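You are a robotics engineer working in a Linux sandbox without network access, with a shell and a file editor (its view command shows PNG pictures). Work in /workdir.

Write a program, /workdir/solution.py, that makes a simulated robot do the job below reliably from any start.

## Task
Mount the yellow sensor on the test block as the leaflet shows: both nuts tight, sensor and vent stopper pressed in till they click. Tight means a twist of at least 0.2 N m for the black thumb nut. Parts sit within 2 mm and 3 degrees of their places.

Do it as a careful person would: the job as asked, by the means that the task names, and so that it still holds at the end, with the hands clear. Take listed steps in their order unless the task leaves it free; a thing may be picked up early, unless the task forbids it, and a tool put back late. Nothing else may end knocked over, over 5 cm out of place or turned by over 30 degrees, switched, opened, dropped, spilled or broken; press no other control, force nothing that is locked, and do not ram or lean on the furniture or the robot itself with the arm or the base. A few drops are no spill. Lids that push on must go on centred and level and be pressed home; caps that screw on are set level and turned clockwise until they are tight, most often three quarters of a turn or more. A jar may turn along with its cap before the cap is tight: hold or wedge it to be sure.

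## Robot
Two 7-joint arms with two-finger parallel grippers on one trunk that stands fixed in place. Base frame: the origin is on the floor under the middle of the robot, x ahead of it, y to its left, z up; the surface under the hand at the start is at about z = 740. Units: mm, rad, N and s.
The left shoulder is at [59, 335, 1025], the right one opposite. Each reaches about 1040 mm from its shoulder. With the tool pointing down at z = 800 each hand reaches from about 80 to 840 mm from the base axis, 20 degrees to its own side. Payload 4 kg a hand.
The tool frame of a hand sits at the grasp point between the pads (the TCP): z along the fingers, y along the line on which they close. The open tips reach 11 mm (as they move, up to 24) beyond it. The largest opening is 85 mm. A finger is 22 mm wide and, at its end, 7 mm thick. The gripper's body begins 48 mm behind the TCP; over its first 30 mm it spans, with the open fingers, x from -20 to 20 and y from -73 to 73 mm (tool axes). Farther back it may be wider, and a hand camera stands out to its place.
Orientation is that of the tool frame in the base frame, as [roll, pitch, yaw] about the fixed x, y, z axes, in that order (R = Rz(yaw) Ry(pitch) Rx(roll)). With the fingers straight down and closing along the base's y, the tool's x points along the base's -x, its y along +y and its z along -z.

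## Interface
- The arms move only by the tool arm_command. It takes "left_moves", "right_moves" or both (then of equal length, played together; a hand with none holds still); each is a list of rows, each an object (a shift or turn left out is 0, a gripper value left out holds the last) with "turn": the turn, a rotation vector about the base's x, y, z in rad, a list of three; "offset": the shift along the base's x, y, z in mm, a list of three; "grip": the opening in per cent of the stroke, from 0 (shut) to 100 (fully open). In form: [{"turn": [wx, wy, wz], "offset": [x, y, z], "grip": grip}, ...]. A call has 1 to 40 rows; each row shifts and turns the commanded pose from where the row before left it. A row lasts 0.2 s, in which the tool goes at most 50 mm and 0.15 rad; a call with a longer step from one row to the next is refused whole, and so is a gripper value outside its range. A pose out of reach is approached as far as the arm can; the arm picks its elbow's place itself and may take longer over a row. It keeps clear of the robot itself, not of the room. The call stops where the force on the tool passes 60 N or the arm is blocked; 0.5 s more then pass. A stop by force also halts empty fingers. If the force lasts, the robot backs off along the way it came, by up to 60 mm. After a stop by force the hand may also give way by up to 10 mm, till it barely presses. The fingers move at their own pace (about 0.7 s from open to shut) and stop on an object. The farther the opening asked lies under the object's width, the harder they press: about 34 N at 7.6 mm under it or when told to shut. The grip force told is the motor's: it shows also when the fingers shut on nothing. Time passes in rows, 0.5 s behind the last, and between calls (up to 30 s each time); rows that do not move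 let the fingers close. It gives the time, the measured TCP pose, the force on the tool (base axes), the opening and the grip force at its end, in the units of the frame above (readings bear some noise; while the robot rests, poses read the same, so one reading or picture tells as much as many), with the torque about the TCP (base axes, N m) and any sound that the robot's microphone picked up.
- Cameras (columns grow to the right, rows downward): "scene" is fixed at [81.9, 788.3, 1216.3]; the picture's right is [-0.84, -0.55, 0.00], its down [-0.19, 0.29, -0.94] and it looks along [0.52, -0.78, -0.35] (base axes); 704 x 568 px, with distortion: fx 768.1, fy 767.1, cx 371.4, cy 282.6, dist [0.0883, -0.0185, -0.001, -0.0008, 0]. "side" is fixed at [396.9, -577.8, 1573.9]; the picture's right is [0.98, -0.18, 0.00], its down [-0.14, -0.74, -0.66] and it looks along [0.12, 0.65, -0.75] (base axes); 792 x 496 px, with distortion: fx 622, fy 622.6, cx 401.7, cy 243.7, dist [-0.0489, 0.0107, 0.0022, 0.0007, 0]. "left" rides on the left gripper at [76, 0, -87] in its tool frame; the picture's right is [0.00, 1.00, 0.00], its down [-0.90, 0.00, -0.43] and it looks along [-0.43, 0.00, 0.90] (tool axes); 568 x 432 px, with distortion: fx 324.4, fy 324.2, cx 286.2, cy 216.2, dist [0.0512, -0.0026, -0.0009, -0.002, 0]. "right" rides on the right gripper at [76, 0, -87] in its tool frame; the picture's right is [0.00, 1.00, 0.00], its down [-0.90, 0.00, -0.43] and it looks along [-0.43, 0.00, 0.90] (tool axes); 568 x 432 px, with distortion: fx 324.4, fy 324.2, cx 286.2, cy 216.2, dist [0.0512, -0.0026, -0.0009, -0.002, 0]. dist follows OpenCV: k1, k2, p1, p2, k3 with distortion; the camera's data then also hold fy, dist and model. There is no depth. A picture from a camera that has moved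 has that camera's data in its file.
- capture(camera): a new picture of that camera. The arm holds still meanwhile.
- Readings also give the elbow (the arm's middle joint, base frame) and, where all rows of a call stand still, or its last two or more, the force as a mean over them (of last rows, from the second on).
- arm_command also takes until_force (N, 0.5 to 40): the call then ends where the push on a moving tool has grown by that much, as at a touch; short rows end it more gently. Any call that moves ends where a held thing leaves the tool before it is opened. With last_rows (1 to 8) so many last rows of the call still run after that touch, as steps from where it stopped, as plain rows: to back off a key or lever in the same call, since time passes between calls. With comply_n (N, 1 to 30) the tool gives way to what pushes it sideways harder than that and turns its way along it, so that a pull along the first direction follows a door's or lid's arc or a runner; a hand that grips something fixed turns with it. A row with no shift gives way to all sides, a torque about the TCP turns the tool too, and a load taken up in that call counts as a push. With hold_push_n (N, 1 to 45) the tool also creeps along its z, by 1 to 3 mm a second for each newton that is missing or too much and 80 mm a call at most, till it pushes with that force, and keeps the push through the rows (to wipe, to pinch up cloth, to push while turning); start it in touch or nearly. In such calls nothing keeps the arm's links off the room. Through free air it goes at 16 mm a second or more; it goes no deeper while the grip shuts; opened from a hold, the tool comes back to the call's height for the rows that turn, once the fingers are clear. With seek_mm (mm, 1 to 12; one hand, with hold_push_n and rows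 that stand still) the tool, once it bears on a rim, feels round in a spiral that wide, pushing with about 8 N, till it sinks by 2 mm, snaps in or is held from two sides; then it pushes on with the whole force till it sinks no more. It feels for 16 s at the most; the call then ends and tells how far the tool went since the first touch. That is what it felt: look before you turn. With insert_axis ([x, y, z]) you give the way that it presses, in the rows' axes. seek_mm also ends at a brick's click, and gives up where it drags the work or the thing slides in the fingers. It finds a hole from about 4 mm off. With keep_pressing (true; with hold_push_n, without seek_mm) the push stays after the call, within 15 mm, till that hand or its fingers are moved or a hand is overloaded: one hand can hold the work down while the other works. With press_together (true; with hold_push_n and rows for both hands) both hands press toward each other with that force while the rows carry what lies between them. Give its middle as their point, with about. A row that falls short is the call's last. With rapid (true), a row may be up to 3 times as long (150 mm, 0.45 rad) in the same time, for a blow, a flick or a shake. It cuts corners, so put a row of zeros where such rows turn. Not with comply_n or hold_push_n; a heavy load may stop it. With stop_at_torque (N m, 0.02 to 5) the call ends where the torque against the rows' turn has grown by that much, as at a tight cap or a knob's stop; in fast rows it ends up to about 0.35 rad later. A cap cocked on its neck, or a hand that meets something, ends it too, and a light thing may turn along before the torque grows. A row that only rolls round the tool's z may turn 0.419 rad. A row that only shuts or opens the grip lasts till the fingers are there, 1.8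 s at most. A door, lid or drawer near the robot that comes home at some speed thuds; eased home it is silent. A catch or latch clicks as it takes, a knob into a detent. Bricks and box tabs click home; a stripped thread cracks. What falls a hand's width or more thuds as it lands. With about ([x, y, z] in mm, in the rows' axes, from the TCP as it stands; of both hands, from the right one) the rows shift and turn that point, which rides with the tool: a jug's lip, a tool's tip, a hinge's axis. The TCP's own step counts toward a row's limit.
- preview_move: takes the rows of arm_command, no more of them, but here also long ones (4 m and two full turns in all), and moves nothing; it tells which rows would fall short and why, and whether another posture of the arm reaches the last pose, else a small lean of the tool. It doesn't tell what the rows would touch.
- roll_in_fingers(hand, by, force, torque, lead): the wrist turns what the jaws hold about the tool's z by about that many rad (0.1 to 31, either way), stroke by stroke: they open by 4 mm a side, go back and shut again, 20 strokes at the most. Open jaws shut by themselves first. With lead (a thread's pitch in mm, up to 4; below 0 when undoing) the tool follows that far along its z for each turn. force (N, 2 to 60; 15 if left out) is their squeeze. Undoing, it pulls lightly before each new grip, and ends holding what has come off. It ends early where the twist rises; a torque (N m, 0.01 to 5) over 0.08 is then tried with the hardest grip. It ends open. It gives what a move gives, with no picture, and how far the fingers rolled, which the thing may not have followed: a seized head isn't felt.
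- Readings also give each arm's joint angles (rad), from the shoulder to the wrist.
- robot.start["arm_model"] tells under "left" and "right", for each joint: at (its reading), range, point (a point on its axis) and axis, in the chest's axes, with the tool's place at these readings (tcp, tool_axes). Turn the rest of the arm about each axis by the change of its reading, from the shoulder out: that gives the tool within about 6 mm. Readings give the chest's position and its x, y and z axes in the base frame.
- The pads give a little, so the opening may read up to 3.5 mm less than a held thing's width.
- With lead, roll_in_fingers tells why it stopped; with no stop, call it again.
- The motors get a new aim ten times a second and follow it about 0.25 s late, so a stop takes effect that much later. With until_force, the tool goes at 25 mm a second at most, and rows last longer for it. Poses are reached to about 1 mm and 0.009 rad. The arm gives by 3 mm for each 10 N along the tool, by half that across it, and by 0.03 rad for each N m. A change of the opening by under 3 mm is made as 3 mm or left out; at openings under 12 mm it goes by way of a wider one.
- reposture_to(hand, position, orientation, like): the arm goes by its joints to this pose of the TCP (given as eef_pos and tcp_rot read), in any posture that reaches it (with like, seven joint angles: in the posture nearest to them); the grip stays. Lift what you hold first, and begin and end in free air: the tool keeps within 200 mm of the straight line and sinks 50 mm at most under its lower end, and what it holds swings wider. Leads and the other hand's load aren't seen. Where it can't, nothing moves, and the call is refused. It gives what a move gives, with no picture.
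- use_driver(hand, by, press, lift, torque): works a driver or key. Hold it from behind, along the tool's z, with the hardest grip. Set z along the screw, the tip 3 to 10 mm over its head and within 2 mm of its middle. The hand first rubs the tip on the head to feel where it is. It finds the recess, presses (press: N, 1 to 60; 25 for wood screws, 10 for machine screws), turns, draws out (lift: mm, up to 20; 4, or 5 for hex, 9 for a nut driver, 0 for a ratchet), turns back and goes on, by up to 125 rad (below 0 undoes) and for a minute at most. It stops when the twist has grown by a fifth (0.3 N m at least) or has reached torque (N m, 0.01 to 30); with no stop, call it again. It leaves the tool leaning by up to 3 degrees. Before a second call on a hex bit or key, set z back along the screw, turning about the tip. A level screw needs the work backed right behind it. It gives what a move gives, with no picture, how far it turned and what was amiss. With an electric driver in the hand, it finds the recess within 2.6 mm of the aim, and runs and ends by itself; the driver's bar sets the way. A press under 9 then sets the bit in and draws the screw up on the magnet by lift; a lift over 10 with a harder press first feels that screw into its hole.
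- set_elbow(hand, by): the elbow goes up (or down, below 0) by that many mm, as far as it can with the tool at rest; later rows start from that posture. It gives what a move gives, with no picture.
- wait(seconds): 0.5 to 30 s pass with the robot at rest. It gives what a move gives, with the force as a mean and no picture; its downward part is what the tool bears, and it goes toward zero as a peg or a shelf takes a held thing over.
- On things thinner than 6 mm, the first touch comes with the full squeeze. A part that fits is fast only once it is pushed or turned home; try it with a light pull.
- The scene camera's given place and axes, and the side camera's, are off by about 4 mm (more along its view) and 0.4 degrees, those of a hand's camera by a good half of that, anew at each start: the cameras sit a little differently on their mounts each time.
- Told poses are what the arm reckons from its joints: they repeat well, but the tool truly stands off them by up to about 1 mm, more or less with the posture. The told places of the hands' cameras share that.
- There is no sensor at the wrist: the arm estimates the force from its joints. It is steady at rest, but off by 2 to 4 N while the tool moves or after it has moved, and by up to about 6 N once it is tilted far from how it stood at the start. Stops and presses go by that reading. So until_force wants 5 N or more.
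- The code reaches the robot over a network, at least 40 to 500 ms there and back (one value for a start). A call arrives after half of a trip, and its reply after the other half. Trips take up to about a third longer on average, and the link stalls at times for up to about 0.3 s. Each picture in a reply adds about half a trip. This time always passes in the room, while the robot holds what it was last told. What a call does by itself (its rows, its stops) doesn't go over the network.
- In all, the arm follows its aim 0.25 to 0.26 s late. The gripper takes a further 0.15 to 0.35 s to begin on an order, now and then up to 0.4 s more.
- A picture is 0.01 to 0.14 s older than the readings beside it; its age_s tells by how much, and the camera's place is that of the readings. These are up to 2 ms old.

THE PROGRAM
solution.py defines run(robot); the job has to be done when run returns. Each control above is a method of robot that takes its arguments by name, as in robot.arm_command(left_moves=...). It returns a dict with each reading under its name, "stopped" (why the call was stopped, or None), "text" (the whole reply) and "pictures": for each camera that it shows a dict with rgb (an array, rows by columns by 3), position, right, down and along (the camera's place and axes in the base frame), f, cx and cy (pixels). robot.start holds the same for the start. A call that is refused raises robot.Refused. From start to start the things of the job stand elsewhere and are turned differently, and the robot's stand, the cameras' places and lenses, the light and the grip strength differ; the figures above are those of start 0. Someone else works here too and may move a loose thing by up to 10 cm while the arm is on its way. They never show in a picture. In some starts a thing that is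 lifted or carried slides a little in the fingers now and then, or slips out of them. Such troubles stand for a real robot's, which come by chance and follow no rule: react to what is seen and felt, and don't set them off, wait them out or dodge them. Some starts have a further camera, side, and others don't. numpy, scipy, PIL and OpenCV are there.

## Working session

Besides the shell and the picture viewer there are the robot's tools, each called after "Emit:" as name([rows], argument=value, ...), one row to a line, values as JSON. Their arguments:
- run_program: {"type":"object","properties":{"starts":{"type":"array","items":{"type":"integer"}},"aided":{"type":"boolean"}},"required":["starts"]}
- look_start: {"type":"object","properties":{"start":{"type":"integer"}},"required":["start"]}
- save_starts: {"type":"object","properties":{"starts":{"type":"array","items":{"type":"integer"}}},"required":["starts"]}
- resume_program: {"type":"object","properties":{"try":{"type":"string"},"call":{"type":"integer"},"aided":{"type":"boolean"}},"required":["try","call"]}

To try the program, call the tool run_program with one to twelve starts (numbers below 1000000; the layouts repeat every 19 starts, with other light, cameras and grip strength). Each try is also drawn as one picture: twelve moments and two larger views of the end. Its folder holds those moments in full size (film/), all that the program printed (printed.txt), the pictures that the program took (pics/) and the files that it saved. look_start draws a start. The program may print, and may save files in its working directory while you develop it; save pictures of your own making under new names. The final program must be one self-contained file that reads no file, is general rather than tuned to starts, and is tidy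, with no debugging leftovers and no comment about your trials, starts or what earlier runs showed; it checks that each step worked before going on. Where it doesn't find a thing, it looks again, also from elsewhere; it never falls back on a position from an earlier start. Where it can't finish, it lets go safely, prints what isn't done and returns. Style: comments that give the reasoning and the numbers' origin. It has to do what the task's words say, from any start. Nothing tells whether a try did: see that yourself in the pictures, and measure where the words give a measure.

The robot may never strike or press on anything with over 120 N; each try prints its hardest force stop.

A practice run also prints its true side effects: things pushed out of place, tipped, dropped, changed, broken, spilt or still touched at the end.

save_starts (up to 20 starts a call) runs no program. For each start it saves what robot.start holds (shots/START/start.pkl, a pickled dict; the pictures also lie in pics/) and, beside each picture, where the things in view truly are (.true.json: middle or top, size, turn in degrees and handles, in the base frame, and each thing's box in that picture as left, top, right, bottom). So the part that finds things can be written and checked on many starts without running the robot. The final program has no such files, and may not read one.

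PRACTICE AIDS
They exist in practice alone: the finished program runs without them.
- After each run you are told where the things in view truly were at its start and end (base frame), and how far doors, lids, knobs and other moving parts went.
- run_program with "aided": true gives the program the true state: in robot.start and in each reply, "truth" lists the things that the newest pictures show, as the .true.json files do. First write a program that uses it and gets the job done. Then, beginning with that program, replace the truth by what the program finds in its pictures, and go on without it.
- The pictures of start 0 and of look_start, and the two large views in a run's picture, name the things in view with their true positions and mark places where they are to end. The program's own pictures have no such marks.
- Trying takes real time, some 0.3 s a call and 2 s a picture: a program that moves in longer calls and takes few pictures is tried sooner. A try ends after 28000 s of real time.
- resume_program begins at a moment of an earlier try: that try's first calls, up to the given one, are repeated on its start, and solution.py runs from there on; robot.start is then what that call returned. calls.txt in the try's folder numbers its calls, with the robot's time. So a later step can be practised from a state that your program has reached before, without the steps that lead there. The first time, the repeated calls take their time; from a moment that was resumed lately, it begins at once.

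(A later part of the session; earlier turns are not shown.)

```bash
cd /workdir && cat p3_hand.py p4_bench.py
```

```text
# ---------------------------------------------------------------------------- the arms

def tool_pose(at, yaw, lean=(0, 0, 0)):
    """The fingers turned from DOWN by yaw, then leant by a level rotation vector."""
    return frame(turn(lean) @ turn(yaw * UP) @ DOWN, at)


def yaw_and_lean(pose):
    lean = unit(np.cross(-UP, pose[:3, 2])) * angle_between(-UP, pose[:3, 2])
    upright = turn(-lean) @ pose[:3, :3] @ DOWN.T
    return np.arctan2(upright[1, 0], upright[0, 0]), lean


def percent(opening):
    return float(np.clip(100 * opening / FULL_OPENING, 0, 100))


class Dropped(Exception):
    """The held thing has slipped out of the fingers."""


class Hand:
    """One arm with its gripper and camera."""

    def __init__(self, robot, side):
        self.robot, self.side = robot, side
        self.sign = 1 if side == 'left' else -1
        model = robot.start['arm_model'][side]
        shoulder, elbow, wrist = np.array(model['point'])[[1, 3, 5]]
        self.shoulder = shoulder + robot.start['chest position']
        self.links = norm(elbow - shoulder), norm(wrist - elbow), norm(model['tcp'] - wrist)
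        self.roll_sign = -np.sign(np.array(model['tool_axes'])[2] @ model['axis'][6])
        self.mount_error = np.eye(4)            # of its camera, until calibrated
        self.block = None                       # the block as this arm's readings place it
        self.held = None                        # a Thing with its pose in the tool frame
        self.held_width = 0
        self.note(robot.start)

    def note(self, reply, aim=None):
        """Take in the readings. Rows add to the commanded pose, from which the arm stands off
        by up to 0.7 mm, anew after each move; so the commanded pose is tracked, not the arm's."""
        self.pose = frame(Rotation.from_euler('xyz', reply[self.side + '_tcp_rot']).as_matrix(),
                          reply[self.side + '_eef_pos'])
        self.opening = reply[self.side + '_width']
        self.squeeze = reply[self.side + '_grasp_force']
        self.force = np.array(reply[self.side + '_contact_force'])
        self.joints = reply[self.side + '_joint angles']
        self.aim = self.pose
        if aim is not None:
            miss, twist = (self.pose - aim)[:3, 3], turn_of(self.pose @ inv(aim))
            if norm(miss) < 2.5 and norm(twist) < 0.02:
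                self.aim = frame(turn(0.25 * twist) @ aim[:3, :3], aim[:3, 3] + 0.25 * miss)
        return reply

    def posture(self, pose):
        """For the elbow up: how far the wrist is from the shoulder, its bend and its roll."""
        upper, fore, hand = self.links
        span = pose[:3, 3] - hand * pose[:3, 2] - self.shoulder
        stretch, way = norm(span), unit(span)
        along = (upper ** 2 - fore ** 2 + stretch ** 2) / (2 * stretch)
        elbow = along * way + np.sqrt(max(upper ** 2 - along ** 2, 0)) * unit(UP - way * way[2])
        x, y, z = unit(span - elbow) @ pose[:3, :3]
        return stretch, np.arccos(z), self.roll_sign * np.arctan2(y, x)

    def strain(self, pose):
        """0 for an easy pose, 1 and more for one that is out of reach or near a singular one."""
        stretch, bend, _ = self.posture(pose)
        straight = sum(self.links[:2])
        return max((stretch - straight + 50) / 41, (430 - stretch) / 80, (0.6 - bend) / 0.3, (bend - 1.7) / 0.25, 0)

    def path(self, start, goal, step, roll):
        """Poses from start to goal, at most step mm apart. The hand turns the way round that
        keeps the last joint, now at roll, between its stops. Returns the joint's new angle, too."""
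        (yaw0, lean0), (yaw1, lean1) = yaw_and_lean(start), yaw_and_lean(goal)
        ways = []
        for spin in wrap(yaw1 - yaw0) + np.array([0, 2 * np.pi, -2 * np.pi]):
            count = int(max(norm((goal - start)[:3, 3]) / step, (abs(spin) + norm(lean1 - lean0)) / 0.14)) + 1
            poses = [tool_pose((start + share * (goal - start))[:3, 3], yaw0 + share * spin, lean0 + share * (lean1 - lean0))
                     for share in np.linspace(0, 1, count + 1)]
            rolls = np.unwrap([roll] + [self.posture(pose)[2] for pose in poses])
            ways.append((abs(rolls[-1]) + 0.08 * abs(spin), poses[1:], rolls[-1]))
        return min(ways, key=lambda way: way[0])[1:]

    def rows(self, poses):
        return [{'offset': (b - a)[:3, 3].tolist(), 'turn': turn_of(b @ inv(a)).tolist()}
                for a, b in zip([self.aim] + poses, poses)]

    def command(self, rows, aim=None, **options):
        reply = self.note(self.robot.arm_command(**{self.side + '_moves': rows}, **options), aim)
        if self.held and ('left the tool' in (reply['stopped'] or '') or self.squeeze < 6):
            raise Dropped
        return reply

    def move(self, *goals, step=35, grip=None, **options):
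        """Straight to each goal in turn. Tells why it was stopped, if it was."""
        poses, roll = [], self.joints[6]
        for start, goal in zip((self.aim,) + goals, goals):
            leg, roll = self.path(start, goal, step, roll)
            poses += leg
        for first in range(0, len(poses), 40):
            some = poses[first:first + 40]
            rows = self.rows(some)
            if grip is not None:
                rows[0]['grip'] = percent(grip)
            stopped = self.command(rows, some[-1], **options)['stopped']
            if stopped:
                self.aim = self.pose
                return stopped
        return None

    def reposture(self, goal):
        """By the joints to the goal, into the posture that this program reckons with: shoulder
        forward, elbow up. From other postures, straight moves run into the joints' stops."""
        try:
            self.note(self.robot.reposture_to(
                hand=self.side, position=goal[:3, 3].tolist(),
                orientation=Rotation.from_matrix(goal[:3, :3]).as_euler('xyz').tolist(),
                like=[0, 0.3, 0, 1.5, 0, 1.3, float(self.posture(goal)[2])]), goal)
        except self.robot.Refused:
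            self.move(goal)

    def grip(self, opening):
        return self.command([{'grip': percent(opening)}], self.aim)

    def look(self):
        return View(self.robot.capture(camera=self.side)['pictures'][self.side], self.opening, self.mount_error)


# ---------------------------------------------------------------------------- the bench

class Trouble(Exception):
    """A step that can't be done."""


WANTED = {STAND: 1, SENSOR: 1, RING: 1, FLANGE: 1, CLAMP: 2, STOPPER: 1, NUT: 2}
HOVER = 70.0        # this far over a thing, the hand's camera has it in the middle of its picture


def camera_at(point, distance, yaw, lean=(0, 0, 0)):
    """The tool's pose that puts the point in the middle of its picture."""
    axes = tool_pose((0, 0, 0), yaw, lean)[:3, :3]
    return frame(axes, point - axes @ apply(CAMERA_MOUNT, (0, 0, distance)))


MOUNT_SLACK = [1.5, 1.5, 2.6, 0.004, 0.004, 0.004]      # a good half of 4 mm and 0.4 degrees


def mounted(view, mount, x):
    return view.told @ mount @ frame(turn(x[3:6]), x[:3])


def mount_from_pads(views):
    """How the camera sits on its hand, from where the open pads show in its pictures."""
    x, _ = solve(lambda x: [(view, mounted(view, np.eye(4), x), Thing(OPEN_PADS, view.tool), ()) for view in views],
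                 MOUNT_SLACK, (12, 8, 4, 2))
    return frame(turn(x[3:]), x[:3])


Hold = collections.namedtuple('Hold', 'pose width opening points cost seats')


def holds(shape, *grips):
    """The ways to hold a thing; a Hold's pose is the thing's in the tool frame.

    A grip is (yaw, width, middle, low) on the thing at rest with yaw 0: the pads close on that
    middle, their lowest corner `low` over the table. The first grip suits the thing's seat.
    A second one, by its ends, and holds that lean or are off the pads' middle, are for things
    that lie far out or in a tight spot.
    """
    found = []
    for rank, (yaw, width, middle, low) in enumerate(grips):
        opening = min(width + 8, FULL_OPENING)
        points = np.vstack([finger_points(opening), HAND_POINTS])
        for side, lean, roll, aside in itertools.product(
                (0,) if shape.symmetric and not shape.lying else (0, np.pi), np.arange(-4, 5) * 0.13,
                (0, 0.14, -0.14) if shape.lying and rank == 0 else (0,), (0, 6, -6)):
            axes = turn((yaw + side) * UP) @ DOWN @ turn([roll, 0, 0]) @ turn([0, lean, 0])
            sag = 10 * abs(axes[2, 0]) - aside * axes[2, 0] + (opening / 2 + 7) * abs(axes[2, 1])
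            depth = (middle[2] - low - sag) / -axes[2, 2]           # of the tips beyond the middle
            pose = inv(frame(axes, middle + axes @ [aside, 0, depth - tip_length(width)])) @ shape.resting((0, 0), 0, 0)
            # Upright things are set in place straight. A lying one is taken with a lean toward
            # its top, so that the hand is 30 degrees over the level, camera up, when it stands.
            seats = pose[2, 2] < -0.45 and pose[0, 2] > 0 if shape.lying else lean == 0
            if depth > 2:
                found.append(Hold(pose, width, opening, points, abs(lean) + 3 * abs(roll) + abs(aside) / 15 + 0.7 * rank,
                                  seats and rank == roll == aside == 0))
    return found


HOLDS = {RING: holds(RING, (0, 50.6, (0, 0, 5), 1.5)),
         FLANGE: holds(FLANGE, (0, 22.8, (0, 0, 22), 13)),
         CLAMP: holds(CLAMP, (0, 30, (-2, 0, 12), 4), (np.pi / 2, 33.5, (0.75, 0, 13), 4)),
         NUT: holds(NUT, (0, 25.6, (0, 0, 11), 5)),
         SENSOR: holds(SENSOR, (0, 32, (2, 0, 16.2), 4), (np.pi / 2, 79.7, (-5, 0, 16.2), 4)),
         STOPPER: holds(STOPPER, (0, 17.8, (2, 0, 9), 1.5), (np.pi / 2, 28, (-6, 0, 9), 2))}
Plan = collections.namedtuple('Plan', 'cost hand hold pick place stage', defaults=[None])
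RELAY = 1.5         # the cost of putting a thing down on the way; a pose at the arm's limit costs 1


class Bench:
    """What is known of the bench, and the ways of the hands over it."""

    def __init__(self, robot):
        self.robot = robot
        self.hands = [Hand(robot, side) for side in ('left', 'right')]
        self.block = None
        self.loose = []                         # on the table
        self.mounted = []                       # on the block, with poses in the block's frame
        self.bare = np.zeros(MAP.shape[:2], bool)
        self.seen = np.zeros(MAP.shape[:2], bool)
        self.clutter = np.zeros(MAP.shape[:2])  # the height of whatever else stands there

    def block_of(self, hand):
        return hand.block or self.block

    def table(self, hand):
        return self.block_of(hand).pose[2, 3] - BLOCK.rest if self.block else TABLE

    def fixed(self, hand):
        block = self.block_of(hand)
        return [block] + [Thing(thing.shape, block.pose @ thing.pose) for thing in self.mounted] if block else []

    # ------------------------------------------------------------------------ moving about

    def parking(self, hand):
        """Out on its own side, beyond the other hand's work."""
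        return tool_pose((380, hand.sign * 480, 1020), hand.sign * np.pi / 2)

    def park(self, hand):
        if norm((hand.pose - self.parking(hand))[:3, 3]) > 5:
            self.fly(hand, self.parking(hand))

    def travel(self, hand, goal, opening=None):
        self.park(self.hands[1 - self.hands.index(hand)])
        self.fly(hand, goal, opening)

    def fly(self, hand, goal, opening=None):
        """Up, across and down, with the hand and what it holds 15 mm over all things near the way.
        A held thing is carried no higher than that, so that it falls but little if it slips."""
        points = np.vstack([finger_points(hand.opening), finger_points(opening or hand.opening), HAND_POINTS]
                           + ([hand.held.cloud[::5]] if hand.held else []))
        things = [(thing, thing.cloud[:, 2].max()) for thing in self.fixed(hand) + self.loose]
        way = np.array([hand.aim] + hand.path(hand.aim, goal, 25 if hand.held else 35, hand.joints[6])[0])
        heights = way[:, 2, 3].copy()
        if hand.held:
            heights[1:-1] = 0
        for k, pose in enumerate(way):
            placed = apply(pose, points)
            ground = self.table(hand) + self.clutter_at(placed)
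            for thing, top in things:
                near = thing.distance(np.c_[placed[:, :2], np.full(len(placed), thing.middle[2])]) < 25
                ground[near] = np.maximum(ground[near], top)
            heights[k] = max(heights[k], pose[2, 3] + 15 + (ground - placed[:, 2]).max())
        apart = norm(way[:, None, :2, 3] - way[None, :, :2, 3], axis=-1)
        way[:, 2, 3] = (heights - apart).max(1)                 # climbs at 45 degrees
        stopped = hand.move(*way[int(way[0, 2, 3] < hand.aim[2, 3] + 1):], *[goal] * int(way[-1, 2, 3] > goal[2, 3] + 0.01), step=48, grip=opening)
        if stopped:
            say('FLY stopped', stopped)  #DEV
        return stopped

    def clutter_at(self, points):
        cells = np.clip(((points[:, :2] - MAP[0, 0]) / CELL).astype(int), 0, np.array(MAP.shape[:2]) - 1)
        return self.clutter[cells[:, 0], cells[:, 1]]

    # ------------------------------------------------------------------------ looking

    def count(self, shape):
        held = [hand.held for hand in self.hands if hand.held]
        return sum(thing.shape is shape for thing in self.loose + self.mounted + held)

    def study(self, hand, view, close=True):
        """Enter what the picture shows. A close one also corrects, or strikes out, known things."""
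        table = self.table(hand)
        held = [Thing(hand.held.shape, view.tool @ hand.held.pose)] if hand.held else []
        for thing in list(self.loose) if close else ():
            others = thing.near(self.fixed(hand) + self.loose + held, 150)
            plain = len(view.visible_wires(thing, others)) > 0.4 * len(thing.shape.wires)
            if plain and norm(thing.middle - view.camera[:3, 3]) < 270 and view.shows(thing.cloud).mean() > 0.9:
                level = shifted(thing.pose, (table + thing.shape.rest - thing.pose[2, 3]) * UP)
                guesses = [nudged(Thing(thing.shape, level), np.r_[0, 0, 0, 0, 0, a]) for a in (0, 0.06, -0.06)]
                fitted = settle(view, guesses, 5, others)
                if fitted.support < 0.6 or norm(fitted.middle - thing.middle) > 2.5: say('  refit', thing.shape.name, round(fitted.support, 2), fitted.middle - thing.middle)  #DEV
                thing.pose, thing.support = fitted.pose, fitted.support
                if fitted.support < SURE - 0.1:
                    self.loose.remove(thing)
        for shape, wanted in WANTED.items():
            if not close or self.count(shape) < wanted:
                found = detect(view, shape, table, self.fixed(hand) + self.loose + held)
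                for thing in found * close: say('  found', shape.name, thing.middle, round(thing.support, 2))  #DEV
                self.loose += found
        bare, shown = from_above(view, (view.colours['table'] & (view.clear > 0), view.clear), table)
        self.bare |= bare > 0.5
        self.seen |= shown > 0.5

    def weed(self):
        """Keep the best of each kind, as many as the leaflet lists, and map the rest as clutter.
        Its height is unknown: take it to rise at 55 degrees from its rim, as the leaflet does."""
        for thing in sorted(self.loose, key=lambda thing: thing.support):
            if self.count(thing.shape) > WANTED[thing.shape]:
                self.loose.remove(thing)
        covered = self.seen & ~self.bare
        for thing in [self.block] + self.loose:
            covered &= thing.distance(np.dstack([MAP, np.full(covered.shape, TABLE + 8)])) > 25
        covered = cv2.morphologyEx(covered.astype(np.uint8), cv2.MORPH_OPEN, np.ones((7, 7), np.uint8))
        self.clutter = covered * (20 + 1.43 * CELL * cv2.distanceTransform(covered, cv2.DIST_L2, 3))

    def survey(self):
        """Three pictures a hand; each takes in about 600 mm of x and 250 mm of y."""
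        views = []
        for hand in self.hands:
            hand.reposture(self.parking(hand))
        for hand in self.hands:
            for y in (330, 150, -30):
                self.travel(hand, tool_pose((600, hand.sign * y, 1000), hand.sign * np.pi / 2))
                views.append((hand, hand.look()))
            hand.mount_error = mount_from_pads([view for _, view in views[-3:]])
        for hand, view in sorted(views, key=lambda pair: abs(pair[1].tool[1, 3])):
            view.camera = view.told @ hand.mount_error
            for block in detect(view, BLOCK, TABLE, []) if not self.block or self.block.support < 0.7 else ():
                if not self.block or block.support > self.block.support:
                    self.block = block
        if not self.block:
            raise Trouble('the test block was not found')
        for hand in self.hands[::-1]:
            self.calibrate(hand)
        for hand, view in views:
            view.camera = view.told @ hand.mount_error
            self.study(hand, view, close=False)
        self.weed()

    def calibrate(self, hand):
        """Find how the camera sits on this hand, and the block's place by this arm's readings,
        from the open pads and from views of the bare block that differ as much as may be."""
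        leans = [0.3 * np.array([np.cos(a), np.sin(a), 0]) for a in np.arange(8) * np.pi / 4]
        poses = [camera_at(self.block.middle, distance, yaw, lean * scale) for yaw in np.arange(8) * np.pi / 4
                 for lean in leans for distance, scale in ((220, 1), (260, 1.7))]
        poses = [pose for pose in poses if hand.strain(pose) < 0.7 and abs(hand.posture(pose)[2]) < 2.8
                 and angle_between((pose @ CAMERA_MOUNT)[:3, 2], -UP) < 0.75]
        chosen = poses[:1]
        while 0 < len(chosen) < 4:
            chosen.append(max(poses, key=lambda pose: min(
                norm(turn_of(pose @ inv(other))) + 2 * angle_between(pose[:3, 2], other[:3, 2]) for other in chosen)))
        views = []
        for pose in sorted(chosen, key=lambda pose: abs(hand.posture(pose)[2] - hand.joints[6])):
            self.travel(hand, pose)
            views.append(hand.look())
        if not views:
            return

        mount, slack = hand.mount_error, MOUNT_SLACK
        block = settle(views[0], [self.block], 8, ())

        def scene(x):
            return [row for k, view in enumerate(views) for row in (
                (view, mounted(view, mount, x), Thing(OPEN_PADS, view.tool), ()),
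                (view, shifted(mounted(view, mount, x), x[12 + 3 * k:15 + 3 * k]), nudged(block, x[6:12]), ()))]

        x, support = solve(scene, slack + [3, 3, 3, 0.002, 0.002, 0.02] + [0.2] * 3 * len(views), (6, 4, 3, 2, 2))
        say(hand.side, 'calibrated', support, x[:3], x[3:6] * 1e3, 'block', nudged(block, x[6:12]).middle)  #DEV
        if support > SURE:
            hand.mount_error = mount @ frame(turn(x[3:6]), x[:3])
            hand.block = self.block = nudged(block, x[6:12])

    # ------------------------------------------------------------------------ choosing grasps

    def clearance(self, hand, pose, hold, things):
        """The least gap between the hand and these things, the clutter and (tips aside) the table."""
        points = apply(pose, hold.points)
        clutter = self.clutter_at(points)
        gaps = (points[:, 2] - self.table(hand) - clutter)[(clutter > 0) | (hold.points[:, 2] < -25)]
        return min([gaps.min()] + [thing.distance(points).min() for thing in things])

    def best_pose(self, hand, thing, hold, things):
        """The hand's easiest pose with that hold on the thing, and its cost (inf if there is none)."""
        options = []
        for spin in np.arange(24 if thing.shape.symmetric and thing.pose[2, 2] > 0.9 else 1) * np.pi / 12:
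            pose = thing.pose @ frame(turn(spin * UP)) @ inv(hold.pose)
            strain = max(hand.strain(pose), hand.strain(shifted(pose, HOVER * UP)))
            if strain < 1:
                roll = hand.posture(pose)[2]
                options.append((strain ** 2 + max(abs(roll) - 2.5, 0) + 0.03 * abs(roll - hand.joints[6]), pose))
        best, things = (np.inf, None), thing.near(things, 170)
        for cost, pose in sorted(options, key=lambda option: option[0]):
            if cost < best[0]:
                gap = self.clearance(hand, pose, hold, things)
                cost += max(8 - gap, 0) ** 2 / 20 + (np.inf if gap < 0 else 0)
                best = min(best, (cost, pose), key=lambda option: option[0])
        return best

    def stages(self, thing):
        """Bare spots in easy reach at which to put a thing down for a better hold, best first."""
        room = CELL * cv2.distanceTransform(self.bare.astype(np.uint8), cv2.DIST_L2, 3)
        spots = []
        for cell in itertools.product(range(60, 150, 15), range(150, 480, 20)):
            place = np.r_[MAP[cell], TABLE + 10]
            gap = min([room[cell]] + [other.distance(place) for other in self.loose if other is not thing])
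            if gap > 45:
                spots.append((max(100 - gap, 0) / 30 + norm(place - thing.middle) / 1000, place))
        return sorted(spots, key=lambda spot: spot[0])

    def plan(self, thing, seat):
        """Which hand takes the thing, how, and where to: to its seat (in the block's frame) if one
        hold serves both ends well, else to a stage from which one does. None if there is no way."""
        shape = thing.shape
        others = self.fixed(self.hands[0]) + [other for other in self.loose if other is not thing]
        picks, seats, plans = [], [], []
        for hand, hold in itertools.product(self.hands, HOLDS[shape]):
            cost, pick = self.best_pose(hand, thing, hold, others)
            cost += hold.cost + 0.15 * (norm(hand.pose[:3, 3] - thing.middle) > 150)
            if cost < np.inf:
                picks.append(Plan(cost, hand, hold, pick, None))
            if hold.seats and hand.block and seat is not None:
                more, place = self.best_pose(hand, Thing(shape, shifted(hand.block.pose @ seat, 4 * UP)), hold, others)
                if more < np.inf:
                    seats.append(Plan(more + hold.cost, hand, hold, None, place))
                    if cost < np.inf:
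                        plans.append(Plan(cost + more, hand, hold, pick, place))
        if not picks or (seat is not None and not seats):
            return None
        picks.sort(key=lambda plan: plan.cost)
        for extra, spot in self.stages(thing)[:25]:
            if any(plan.cost < RELAY + extra + picks[0].cost + min((way.cost for way in seats), default=0) + 0.3 for plan in plans):
                break
            for yaw in np.arange(1 if shape.symmetric and not shape.lying else 12) * np.pi / 6:
                staged = Thing(shape, shape.resting(spot, yaw, TABLE))
                onward = min((way.cost + self.best_pose(way.hand, staged, way.hold, others)[0] for way in seats), default=0)
                for way in picks[:6] if onward < np.inf else ():
                    more, place = self.best_pose(way.hand, staged, way.hold, others)
                    if more < np.inf:
                        plans.append(way._replace(cost=way.cost + RELAY + extra + more + onward, place=place, stage=staged))
        return min(plans, key=lambda plan: plan.cost, default=None)
```

```bash
cd /workdir && cat p5_job.py dev.py build.py lib.py off.py collect.py
```

```text
# ---------------------------------------------------------------------------- the job

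def seat_at(xy, z, yaw=0.0):
    return frame(turn(yaw * UP), (*xy, z))


class Job(Bench):

    # ------------------------------------------------------------------------ fetching

    def viewpoint(self, hand, point, yaw, distance=180):
        """A pose in reach, leaning as little as may be, from which the camera looks at the point."""
        outward = np.cross(unit((point - hand.shoulder) * (1, 1, 0)), UP)
        poses = [camera_at(point, distance, yaw, k * 0.13 * outward) for k in range(6)]
        return min(poses, key=lambda pose: 5 * max(hand.strain(pose) - 0.8, 0) + angle_between(pose[:3, 2], -UP))

    def search(self, shape, near):
        """Look over the bench from two sides, outward from where the thing may be, till one is found."""
        wanted = self.count(shape) + 1
        stations = sorted(([x, y, TABLE] for x in (440, 600, 760) for y in (-330, -110, 110, 330)),
                          key=lambda station: norm(station - near))
        for side, point in [(1, near), (-1, near)] + list(itertools.product((1, -1), stations)):
            hand = self.hands[int(point[1] < 0)]
            self.travel(hand, self.viewpoint(hand, np.array(point), side * hand.sign * np.pi / 2, 280), FULL_OPENING)
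            self.study(hand, hand.look())
            if self.count(shape) >= wanted:
                return
        raise Trouble(f'the {shape.name} was not found')

    def fetch(self, shape, seat):
        """Take a thing of that shape with a hold that suits the seat; return the plan for it."""
        looked = None
        for _ in range(14):
            if not any(thing.shape is shape for thing in self.loose):
                self.search(shape, self.last_seen)
            things = sorted([thing for thing in self.loose if thing.shape is shape], key=lambda thing: -thing.support)
            # If there is no room for the fingers, a part that lies in the way is moved first.
            choices = [(thing, seat) for thing in things] \
                + [(other, None) for other in things[0].near(self.loose, 45) if other.shape is not STAND]
            thing, plan = next(((thing, plan) for thing, to in choices if (plan := self.plan(thing, to))), (None, None))
            if not plan:
                raise Trouble(f'the {shape.name} lies where no hand can take it')
            hand, self.last_seen = plan.hand, thing.middle
            if not looked or looked[0] is not hand or norm(looked[1] - thing.middle) > 30:
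                self.travel(hand, self.viewpoint(hand, thing.middle, yaw_and_lean(plan.pick)[0]), FULL_OPENING)
                looked = hand, thing.middle
                self.study(hand, hand.look())
                continue
            say(thing.shape.name, hand.side, round(plan.cost, 2), thing.middle, round(thing.support, 2), 'stage', plan.stage and plan.stage.middle[:2], np.array(hand.posture(plan.pick)))  #DEV
            looked = None
            if self.pick(plan, thing):
                if not plan.stage:
                    return plan
                self.put_down(plan)
        raise Trouble(f'the {shape.name} could not be picked up')

    def pick(self, plan, thing):
        hand, hold = plan.hand, plan.hold
        self.travel(hand, shifted(plan.pick, 32 * UP), hold.opening)
        stopped = hand.move(plan.pick, step=4, until_force=10)
        if not stopped:
            hand.grip(hold.width - 4.5)
            say('  grip', hand.opening, hand.squeeze)  #DEV
            if hand.squeeze > 8 and hand.opening < hold.width + 2.5:
                self.loose.remove(thing)
                hand.held, hand.held_width = Thing(thing.shape, hold.pose), hand.opening
                hand.move(shifted(plan.pick, 8 * UP), step=4)
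                return True
            hand.grip(hold.opening)
        say('  PICK FAILED', stopped, hand.opening, (hand.pose - plan.pick)[:3, 3], tru(thing.shape))  #DEV
        hand.move(shifted(hand.aim, 40 * UP))
        return False

    def in_hand(self, hand, view):
        """Fit the held thing, which can have slid and turned between the pads."""
        held = Thing(hand.held.shape, view.tool @ hand.held.pose)
        axes = view.tool[:3, :3]
        guesses = sweep(view, [nudged(held, np.r_[0, 0, 0, 0, a, 0], axes) for a in np.arange(-4, 5) * 0.08], 8, axes.T[[0, 2]])
        fitted = max((fit(view, guess, [2, 0.3, 2, 0.01, 0.04, 0.01], axes, (), (4, 3, 2, 2)) for guess in guesses[:3] + [held]), key=lambda thing: thing.support)
        free = fitted  #DEV
        if norm(turn_of(fitted.pose @ inv(held.pose))) < 0.04:
            fitted = fit(view, Thing(held.shape, shifted(held.pose, fitted.middle - held.middle)),
                         [1, 0.2, 1, 0.002, 0.003, 0.003], view.tool[:3, :3], (), (3, 2, 2))
        pose = inv(view.tool) @ fitted.pose
        say('  in hand', round(fitted.support, 2), (fitted.middle - held.middle) @ view.tool[:3, :3], 'free', round(free.support, 2), np.degrees(turn_of(inv(view.tool) @ free.pose @ inv(hand.held.pose)))[1].round(1), 'w', hand.opening, 'true', true_err(fitted), tru(held.shape))  #DEV
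        hand.held = Thing(held.shape, pose, fitted.support)

    def aim_for(self, hand, target, planned):
        """The tool's pose that brings the held thing to the target, as near to the planned as may be."""
        if hand.held.shape.symmetric:
            (a, b), (c, d) = (inv(target) @ planned @ hand.held.pose)[:2, :2]
            target = target @ frame(turn(np.arctan2(c - b, a + d) * UP))
        return target @ inv(hand.held.pose)

    def let_go(self, hand):
        hand.held = None
        hand.grip(hand.held_width + 10)
        hand.move(shifted(hand.aim, 20 * UP), step=10)

    def put_down(self, plan):
        hand = plan.hand
        self.travel(hand, shifted(plan.place, 25 * UP))
        self.in_hand(hand, hand.look())
        goal = self.aim_for(hand, shifted(plan.stage.pose, (self.table(hand) - TABLE) * UP), plan.place)
        hand.move(shifted(goal, 8 * UP))
        hand.move(shifted(goal, -1 * UP), step=2, until_force=8)
        self.let_go(hand)
        self.loose.append(plan.stage)

    def recover(self):
        """After a thing has slipped out: back off, and note where it was lost."""
        hand = next(hand for hand in self.hands if hand.held)
        self.last_seen = np.r_[apply(hand.pose, hand.held.middle)[:2], TABLE]
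        say('DROPPED', hand.held.shape.name, apply(hand.pose, hand.held.middle), 'block', self.block.middle[:2].round(), tru(hand.held.shape))  #DEV
        shape, hand.held = hand.held.shape, None
        hand.move(shifted(hand.pose, 50 * UP))
        self.travel(hand, self.viewpoint(hand, self.last_seen, yaw_and_lean(hand.pose)[0], 240), FULL_OPENING)
        self.study(hand, hand.look())
        say('  THEN', tru(shape))  #DEV
        return hand

    # ------------------------------------------------------------------------ seating

    def block_in(self, hand, view, things):
        """The block as this very picture has it: the arm's readings are off by up to 1 mm, by posture."""
        block = fit(view, hand.block, [0.7, 0.7, 0.3, 1e-4, 1e-4, 0.002], others=things + self.fixed(hand)[1:])
        return block if block.support > SURE else hand.block

    def insert(self, plan, seat, entry, slack):
        """Lower the held thing until it is within slack of its seat, which it begins to enter at
        the height entry. If it bears on a rim, feel for the hole; failing that, look again."""
        hand = plan.hand
        for _ in range(3):
            self.travel(hand, shifted(self.aim_for(hand, hand.block.pose @ seat, plan.place), (entry + 12) * UP))
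            view = hand.look()
            self.in_hand(hand, view)
            block = self.block_in(hand, view, [Thing(hand.held.shape, view.tool @ hand.held.pose)])
            goal = self.aim_for(hand, block.pose @ seat, plan.place)
            hand.move(shifted(goal, (entry + 3) * UP), step=10)
            hand.move(shifted(goal, -2 * UP), step=2, until_force=8)
            short, before = (hand.pose - goal)[2, 3], np.inf
            say('  lowered', (hand.pose - goal)[:3, 3], hand.force)  #DEV
            while slack < short < min(before - 1.5, entry + 4):
                reply = hand.command([{}] * 5, hold_push_n=10, seek_mm=3, insert_axis=[0, 0, -1])
                short, before = (hand.pose - goal)[2, 3], short
                say('  seek', (hand.pose - goal)[:3, 3], hand.force, (reply['stopped'] or '')[30:70])  #DEV
            if short <= slack:
                return True
            hand.move(shifted(hand.pose, (entry + 12 - short) * UP), step=4)
        return False

    def sits(self, hand, shape, seat, height=2.0):
        """Look whether the thing is in its place."""
        self.travel(hand, self.viewpoint(hand, apply(hand.block.pose @ seat, shape.middle), yaw_and_lean(hand.pose)[0]), FULL_OPENING)
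        view = hand.look()
        guess = Thing(shape, hand.block.pose @ seat)
        block = self.block_in(hand, view, [guess])
        thing = fit(view, Thing(shape, block.pose @ seat), [1.5, 1.5, 1, 0.02, 0.02, 0.1], others=self.fixed(hand), reaches=(5, 4, 3, 2, 2))
        miss = inv(seat) @ inv(block.pose) @ thing.pose
        twist = turn_of(miss) * (1, 1, not shape.symmetric)
        say('  sits', round(thing.support, 2), miss[:3, 3], np.degrees(twist), tru(shape))  #DEV
        return thing.support > 0.45 and norm(miss[:2, 3]) < 2 and abs(miss[2, 3]) < height and norm(twist) < np.radians(3)

    def mount(self, shape, seat, entry, slack, fasten=None):
        for _ in range(6):
            try:
                plan = self.fetch(shape, seat)
                hand = plan.hand
                if not self.insert(plan, seat, entry, slack):
                    raise Trouble(f'the {shape.name} does not go in')
            except Dropped:
                hand = self.recover()
                if norm((self.last_seen - (self.block.pose @ seat)[:3, 3])[:2]) < 60 and hand.block and self.sits(hand, shape, seat, 3):
                    say('FELL INTO its seat')  #DEV
                    if fasten == self.tighten:
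                        raise Trouble('dev: nut on stud')
                    if fasten:
                        return fasten(hand, shape, seat)
                    self.mounted.append(Thing(shape, seat))
                    return
                continue
            if fasten:
                return fasten(hand, shape, seat)
            self.let_go(hand)
            if not self.sits(hand, shape, seat):
                say('NOT SEATED')  #DEV
            self.mounted.append(Thing(shape, seat))
            return

    def tighten(self, hand, shape, start):
        hand.held, rolled = None, 0
        axis = frame(tool_pose((0, 0, 0), yaw_and_lean(hand.pose)[0])[:3, :3], hand.pose[:3, 3])
        for call in range(7):
            reply = hand.note(self.robot.roll_in_fingers(hand=hand.side, by=31, force=15, torque=0.35, lead=1.0))
            rolled += reply['fingers rolled']
            say('  rolled', reply['fingers rolled'], (reply['stopped'] or '')[:30], (hand.pose - axis)[:3, 3], reply.get('heard'), tru(shape))  #DEV
            if 'twist' in (reply['stopped'] or '') and reply['fingers rolled'] < 0.3:
                break
            height = hand.block.pose[2, 3] + 30 + tip_length(25.6)
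            hand.move(tool_pose((*hand.pose[:2, 3], height), yaw_and_lean(hand.pose)[0]), step=4)
        hand.move(shifted(hand.aim, 20 * UP), step=10)
        seat = shifted(start, -7 * UP)
        if not self.sits(hand, shape, seat):
            say('NOT SEATED')  #DEV
        self.mounted.append(Thing(shape, seat))

    def press(self, hand, shape, seat):
        self.let_go(hand)
        if not self.sits(hand, shape, shifted(seat, UP), 3):
            say('NOT SEATED')  #DEV
        self.mounted.append(Thing(shape, seat))
        top = apply(hand.block.pose @ seat, (0, 0, shape.wires[:, 2].max() + tip_length(0)))
        poses = [(other, tool_pose(top, yaw)) for other in self.hands if other.block for yaw in np.arange(12) * np.pi / 6]
        hand, pose = min(poses, key=lambda way: way[0].strain(way[1]) ** 2 + 0.2 * (way[0] is not hand)
                         + 0.05 * abs(way[0].posture(way[1])[2] - way[0].joints[6])
                         + max(20 - min(thing.distance(apply(way[1], HAND_POINTS)).min() for thing in self.fixed(hand)), 0))
        pose = shifted(pose, apply(hand.block.pose @ seat, (0, 0, shape.wires[:, 2].max() + tip_length(0))) - top)
        self.travel(hand, shifted(pose, 25 * UP), 0)
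        hand.move(shifted(pose, 5 * UP), step=10)
        for force in (10, 24, 32, 40):
            reply = hand.command([{}] * 8, hold_push_n=force)
            say('  press', force, reply.get('heard'), (hand.pose - pose)[:3, 3], hand.force, tru(shape))  #DEV
            if 'snap' in str(reply.get('heard')):
                break
        hand.move(shifted(hand.pose, 30 * UP), step=10)


def run(robot):
    job = Job(robot)
    job.last_seen = np.array([600, 0, TABLE])
    try:
        job.survey()
        job.mount(RING, seat_at(PORT, -3.3), 3, 3.5)
        job.mount(FLANGE, seat_at(PORT, 4), 3, 1.5)
        for stud, yaw in zip(STUDS, (-np.pi / 2, np.pi / 2)):
            job.mount(CLAMP, seat_at(stud, 0, yaw), 30, 2)
        for stud in STUDS:
            job.mount(NUT, seat_at(stud, 25), 5, 1.5, job.tighten)
        job.mount(SENSOR, seat_at(PORT, 34), 16, 4, job.press)
        job.mount(STOPPER, seat_at(VENT, 0), 12, 5, job.press)
    except Trouble as trouble:
        print('Not done:', trouble)
    for hand in job.hands:
        job.park(hand)


# ---- development hook (not part of the final program)
import pickle as _pk, time as _tm, os as _os
np.set_printoptions(suppress=True, precision=2, linewidth=170)
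class _Rec:
    def __init__(s, robot, replay=None, upto=0):
        s._r, s.log, s.replay, s.upto = robot, [], replay, upto
        s.Refused = robot.Refused
        s.start = _unpack(replay[0][2]) if replay else robot.start
        s.log.append(('start', {}, _pack(s.start))); s.n = 0; s.last = s.start
    def __getattr__(s, name):
        def call(**k):
            s.n += 1
            if s.replay and s.n <= s.upto:
                assert s.replay[s.n][0] == name, (s.n, name, s.replay[s.n][0])
                r = _unpack(s.replay[s.n][2])
            else:
                r = getattr(s._r, name)(**k)
            s.log.append((name, k, _pack(r))); s.last = r
            return r
        return call
def _pack(r):
    r = dict(r)
    r['pictures'] = {c: dict(p, rgb=cv2.imencode('.png', p['rgb'])[1]) for c, p in r.get('pictures', {}).items()}
    return r
def _unpack(r):
    r = dict(r)
    r['pictures'] = {c: dict(p, rgb=cv2.imdecode(p['rgb'], 1)) for c, p in r.get('pictures', {}).items()}
    return r
def say(*a):
    if REC.n >= REC.upto:
        print(f'[{REC.n}]', *a, file=open('trace.txt', 'a'))
        if str(a[0]).strip()[:4].isupper(): print(f'[{REC.n}]', *a)
def tru(shape):
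    return ' '.join('(%.0f,%.0f,%.0f y%.0f t%.0f)' % (*t['centre'], t['yaw'], t['tilt']) for t in REC.last.get('truth', []) if shape.name in t['name'])
def true_err(thing):
    c = apply(thing.pose, {RING: (0, 0, 5), FLANGE: (0, 0, 15), CLAMP: (5.75, 0, 9), NUT: (0, 0, 8), SENSOR: (0, 0, 24), STOPPER: (0, 0, 2)}[thing.shape])
    e = [c - t['centre'] for t in REC.last.get('truth', []) if thing.shape.name in t['name']]
    return min(e, key=norm).round(1) if e else None
_run = run
def run(robot):
    global REC
    cv2.setNumThreads(1)
    REC = _Rec(robot, _pk.load(open(REPLAY, 'rb')) if REPLAY else None, UPTO)
    t0 = _tm.process_time()
    try:
        _run(REC)
    finally:
        _pk.dump(REC.log, open('log.pkl', 'wb'))
        print('cpu', round(_tm.process_time() - t0), 'calls', REC.n)
# usage: build.py [final] | [job=FILE] [replay=RUN:CALL]
import sys
a=dict(x.split('=') if '=' in x else (x,1) for x in sys.argv[1:])
parts=['p1_model.py','p2_vision.py','p3_hand.py']+a.get('job','p4_bench.py,p5_job.py').split(',')
s=''.join(open(p).read() for p in parts)
if 'final' in a:
    s=''.join(l for l in s.splitlines(True) if not l.rstrip().endswith('#DEV'))
else:
    r,n=(a['replay'].split(':') if 'replay' in a else (None,0))
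    s+=f"\nREPLAY={repr('/workdir/runs/'+r+'/log.pkl') if r else None}; UPTO={n}\n"+open('dev.py').read()
open(a.get('out','solution.py'),'w').write(s)
exec(open('/workdir/p1_model.py').read()+open('/workdir/p2_vision.py').read()+open('/workdir/p3_hand.py').read())
import pickle,json,sys,time,glob
cv2.setNumThreads(1)
np.set_printoptions(suppress=True,precision=2,linewidth=170)
def unpack(r):
    r=dict(r); r['pictures']={c:dict(p,rgb=cv2.imdecode(p['rgb'],1)) for c,p in r.get('pictures',{}).items()}; return r
def load(run): return pickle.load(open(f'/workdir/runs/{run}/log.pkl','rb'))
def draw(v,things,sc=3,crop=None,gamma=0.7,others=()):
    im=(255*(v.rgb[...,::-1]/255)**gamma).astype(np.uint8)
    im=cv2.resize(im,None,fx=sc,fy=sc,interpolation=cv2.INTER_CUBIC)
    for t in things:
        w=v.visible_wires(t,others)
        if len(w)==0: continue
        for p in v.project(v.outline(w,t.pose)[0]):
            cv2.circle(im,(int((p[0]+.5)*sc),int((p[1]+.5)*sc)),1,(255,0,255),-1)
    if crop: im=im[crop[1]*sc:crop[3]*sc,crop[0]*sc:crop[2]*sc]
    return im
# offline replay of a run's log through that run's own solution (or the current one); collects fit() calls
import sys,pickle,io,contextlib
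def replay(run,src=None,upto=None,hook=None,quiet=True):
    code=open(src or f'/workdir/runs/{run}/solution.py').read()
    G={'__name__':'sol'}; exec(code,G)
    log=pickle.load(open(f'/workdir/runs/{run}/log.pkl','rb'))
    class End(BaseException): pass
    class R:
        class Refused(Exception): pass
        def __getattr__(s,n): raise End
    G['REC']=G['_Rec'](R(),log,upto or len(log)-1)
    if not quiet: G['say']=lambda *a: print(f"[{G['REC'].n}]",*a)
    else: G['say']=lambda *a: None
    if hook: hook(G)
    try: G['_run'](G['REC'])
    except End: pass
    return G
def collect(run):
    F=[]
    def hook(G):
        f0=G['fit']
        def fit(view,thing,*a,**k):
            r=f0(view,thing,*a,**k); F.append((G['REC'].n,view,view.camera.copy(),r)); return r
        G['fit']=fit
    G=replay(run,hook=hook); return G,F
# collects close views of parts from runs into obs/<run>.pkl: kinds hand / table / sits
import off,sys,pickle,os,numpy as np,io,contextlib
os.makedirs('obs',exist_ok=True)
for run in sys.argv[1:]:
    O=[]
    def hook(G):
        J=G['Job']; ih,pk,st=J.in_hand,J.pick,J.sits; inv=np.linalg.inv
        S={}
        lk=G['Hand'].look
        def look(s):
            v=lk(s); S['last']=(G['REC'].n,s.mount_error.copy(),s.opening); return v
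        G['Hand'].look=look
        def pick(s,plan,thing):
            O.append(dict(kind='table',n=S['last'][0],mount=S['last'][1],opening=S['last'][2],name=thing.shape.name,pose=thing.pose.copy(),table=s.table(plan.hand)))
            r=pk(s,plan,thing)
            if r:
                rep=G['REC'].log[-2][2]; S['grip']=(plan.hold.pose.copy(),np.array(rep[plan.hand.side+'_eef_pos'])-plan.pick[:3,3],plan.pick.copy(),rep,plan.hand.side); S['first']=True
            return r
        def in_hand(s,hand,view):
            hold,dev,pickp,rep,side=S['grip']
            prior=inv(G['shifted'](pickp,dev*(0,0,1)))@pickp@hold
            O.append(dict(kind='hand',n=S['last'][0],mount=S['last'][1],opening=S['last'][2],name=hand.held.shape.name,held=prior,first=S['first'],
               truth=[t for t in G['REC'].last['truth'] if hand.held.shape.name in t['name']],truth0=[t for t in rep['truth'] if hand.held.shape.name in t['name']],tcp0=rep[side+'_eef_pos'],pick=pickp))
            S['first']=False
            return ih(s,hand,view)
        def sits(s,hand,shape,seat,*a):
            r=st(s,hand,shape,seat,*a)
            O.append(dict(kind='sits',n=S['last'][0],mount=S['last'][1],opening=S['last'][2],name=shape.name,seat=seat,block=hand.block.pose.copy(),mounted=[(t.shape.name,t.pose) for t in s.mounted],truth=[t for t in G['REC'].last['truth'] if shape.name in t['name']]))
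            return r
        J.in_hand,J.pick,J.sits=in_hand,pick,sits
    with contextlib.redirect_stdout(io.StringIO()): G=off.replay(run,hook=hook,upto=260 if run=='016_start12' else None)
    for o in O: o['pic']=list(G['REC'].log[o['n']][2]['pictures'].values())[0]; o['run']=run
    pickle.dump(O,open(f'obs/{run}.pkl','wb')); print(run,len(O))
```

View /workdir/start0/pics/000_side.png

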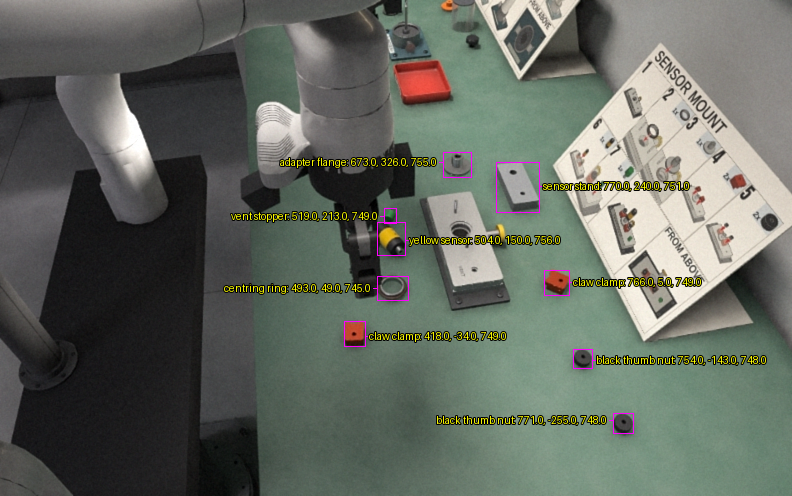

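```bash
cd /workdir && ls runs | tr '\n' ' '; ls runs/016_start12; cat runs/016_start12/trace.txt | tail -40 | cut -c1-220; cat t_hand.py
```

```text
002_start0 003_start0 003_start13 004_start0 005_start13 005_start4 006_start0 006_start13 007_start14 008_start14 009_start14 010_start14 011_start14 012_start14 013_start15 014_start15 015_start0 015_start1 015_start2 015_start3 016_start10 016_start11 016_start12 016_start3 016_start4 016_start5 016_start6 016_start7 016_start8 016_start9 017_start9 018_start7 019_start6 calls.txt
film
film.png
log.pkl
pics
printed.txt
solution.py
trace.txt
[127]   refit claw clamp 0.39 [ 2.67 -3.84  0.  ]
[177]   found claw clamp [481.42  13.28 755.8 ] 0.92
[177]   found claw clamp [495.8  -12.96 755.8 ] 0.68
[177] claw clamp right 2.07 [481.42  13.28 755.8 ] 0.92 stage None [550.13   0.8   -1.51]
[180]   grip 25.7 0.0
[181]   PICK FAILED None 37.5 [ 0.26  0.07 -0.21] (494,3,755 y133 t90) (579,116,783 y90 t0)
[184]   refit claw clamp 0.33 [-0.2  -4.86 -0.  ]
[184]   refit claw clamp 0.27 [-0.43  4.22 -0.  ]
[200]   refit vent stopper 0.55 [-1.05 -0.43 -0.06]
[234]   found claw clamp [485.27   8.7  755.8 ] 0.68
[234] claw clamp right 0.37 [485.27   8.7  755.8 ] 0.68 stage None [550.26   0.8   -1.52]
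[237]   grip 25.1 0.1
[238]   PICK FAILED None 38.1 [0.67 1.21 0.59] (494,3,755 y133 t90) (579,116,783 y90 t0)
[241]   refit claw clamp 0.4 [ 1.09 -5.3   0.  ]
[251]   refit thumb nut 0.59 [-0.54 -0.45 -0.06]
[257]   refit vent stopper 0.52 [-1.36 -0.55 -0.06]
[291]   found claw clamp [485.11   8.77 755.8 ] 0.68
[291] claw clamp right 0.37 [485.11   8.77 755.8 ] 0.68 stage None [550.17   0.8   -1.52]
[294]   grip 25.7 0.0
[295]   PICK FAILED None 37.5 [ 0.53 -0.46 -0.51] (494,3,755 y133 t90) (579,116,783 y90 t0)
[298]   refit claw clamp 0.43 [ 1.41 -5.44  0.  ]
[308]   refit thumb nut 0.59 [-0.93 -1.03 -0.06]
[314]   refit vent stopper 0.56 [-1.43 -0.59 -0.06]
[345]   found claw clamp [498.89  13.57 755.86] 0.59
[347]   refit claw clamp 0.36 [-5.84 -3.33 -0.  ]
[362]   refit vent stopper 0.55 [-0.83 -0.37 -0.07]
[393]   found claw clamp [498.82  13.48 755.86] 0.57
[393] claw clamp left 1.55 [498.82  13.48 755.86] 0.57 stage None [546.99   0.79   0.13]
[395]   PICK FAILED stopped in row 5 (left hand): the force on the tool changed by as much as was asked; the commanded pose now lies on the row's line, as far along as the tool got 38.3 [ 1.14 -0.04 24.13] (494,3,755 y13
[398]   refit claw clamp 0.39 [-5.38 -3.61  0.  ]
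[413]   refit vent stopper 0.58 [-1.01 -0.68 -0.06]
[444]   found claw clamp [498.8   13.73 755.86] 0.58
[444] claw clamp left 1.48 [498.8   13.73 755.86] 0.58 stage None [546.82   0.79   0.11]
[446]   PICK FAILED stopped in row 5 (left hand): the force on the tool changed by as much as was asked; the commanded pose now lies on the row's line, as far along as the tool got 38.1 [ 0.79  0.92 24.43] (494,2,755 y13
[449]   refit claw clamp 0.36 [-5.04 -4.18  0.  ]
[464]   refit vent stopper 0.59 [-1.31 -0.98 -0.06]
[495]   found claw clamp [499.06  13.16 755.86] 0.58
[495] claw clamp left 1.53 [499.06  13.16 755.86] 0.58 stage None [547.36   0.8    0.11]
[497]   PICK FAILED stopped in row 5 (left hand): the force on the tool changed by as much as was asked; the commanded pose now lies on the row's line, as far along as the tool got 37.5 [ 1.03  0.   24.23] (495,2,755 y13
[500]   refit claw clamp 0.36 [-5.06 -3.65  0.  ]
from t_dims2 import *
def est(v,held):
    axes=v.tool[:3,:3]
    f0=fit(v,held,[1.5,.3,.6,.003,.003,.003],axes,(),(5,3,2,2))
    g=sweep(v,[nudged(held,np.r_[0,0,0,0,a,0],axes) for a in np.arange(-3,4)*.1],8,axes.T[[0,2]])
    f1=max((fit(v,x,[2,.3,2,.003,.04,.003],axes,(),(4,3,2,2)) for x in g[:3]+[f0]),key=lambda t:t.support)
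    g=sweep(v,[held],8,axes.T[[0,2]])
    f2=max((fit(v,x,[2,.3,2,.003,.003,.003],axes,(),(4,3,2,2)) for x in g[:3]+[f0]),key=lambda t:t.support)
    return f0,f2,f1
for key in sys.argv[1:]:
    sh=M[key][1]; R=[]
    for o in observations(key,('hand',)):
        if not o['first']: continue
        v=o['view']=mkview(o); held=Thing(sh,v.tool@o['held']); axes=v.tool[:3,:3]
        F=est(v,held); sl=slide(o)
        d=[np.r_[((f.middle-held.middle)@axes)[[0,2]],np.degrees(turn_of(f.pose@inv(held.pose))@axes[:,1]),f.support] for f in F]
        if norm(sl)>2.2: print(key,'SLID',o['run'],o['n'],sl.round(1),min(o['truth'],key=lambda t:norm(np.array(t['centre'])-v.tool[:3,3]))['tilt'],*d)
        else: R.append(np.r_[d[0][3],d[1][:2]-d[0][:2],d[1][3]-d[0][3],d[2][:3]-d[0][:3],d[2][3]-d[0][3]])
    R=np.array(R); print(key,len(R),'[s0, dx dz ds | dx dz pitch ds]\n  mean',R.mean(0),'\n  sd  ',R.std(0),'\n  min ',R.min(0),'\n  max ',R.max(0))
```

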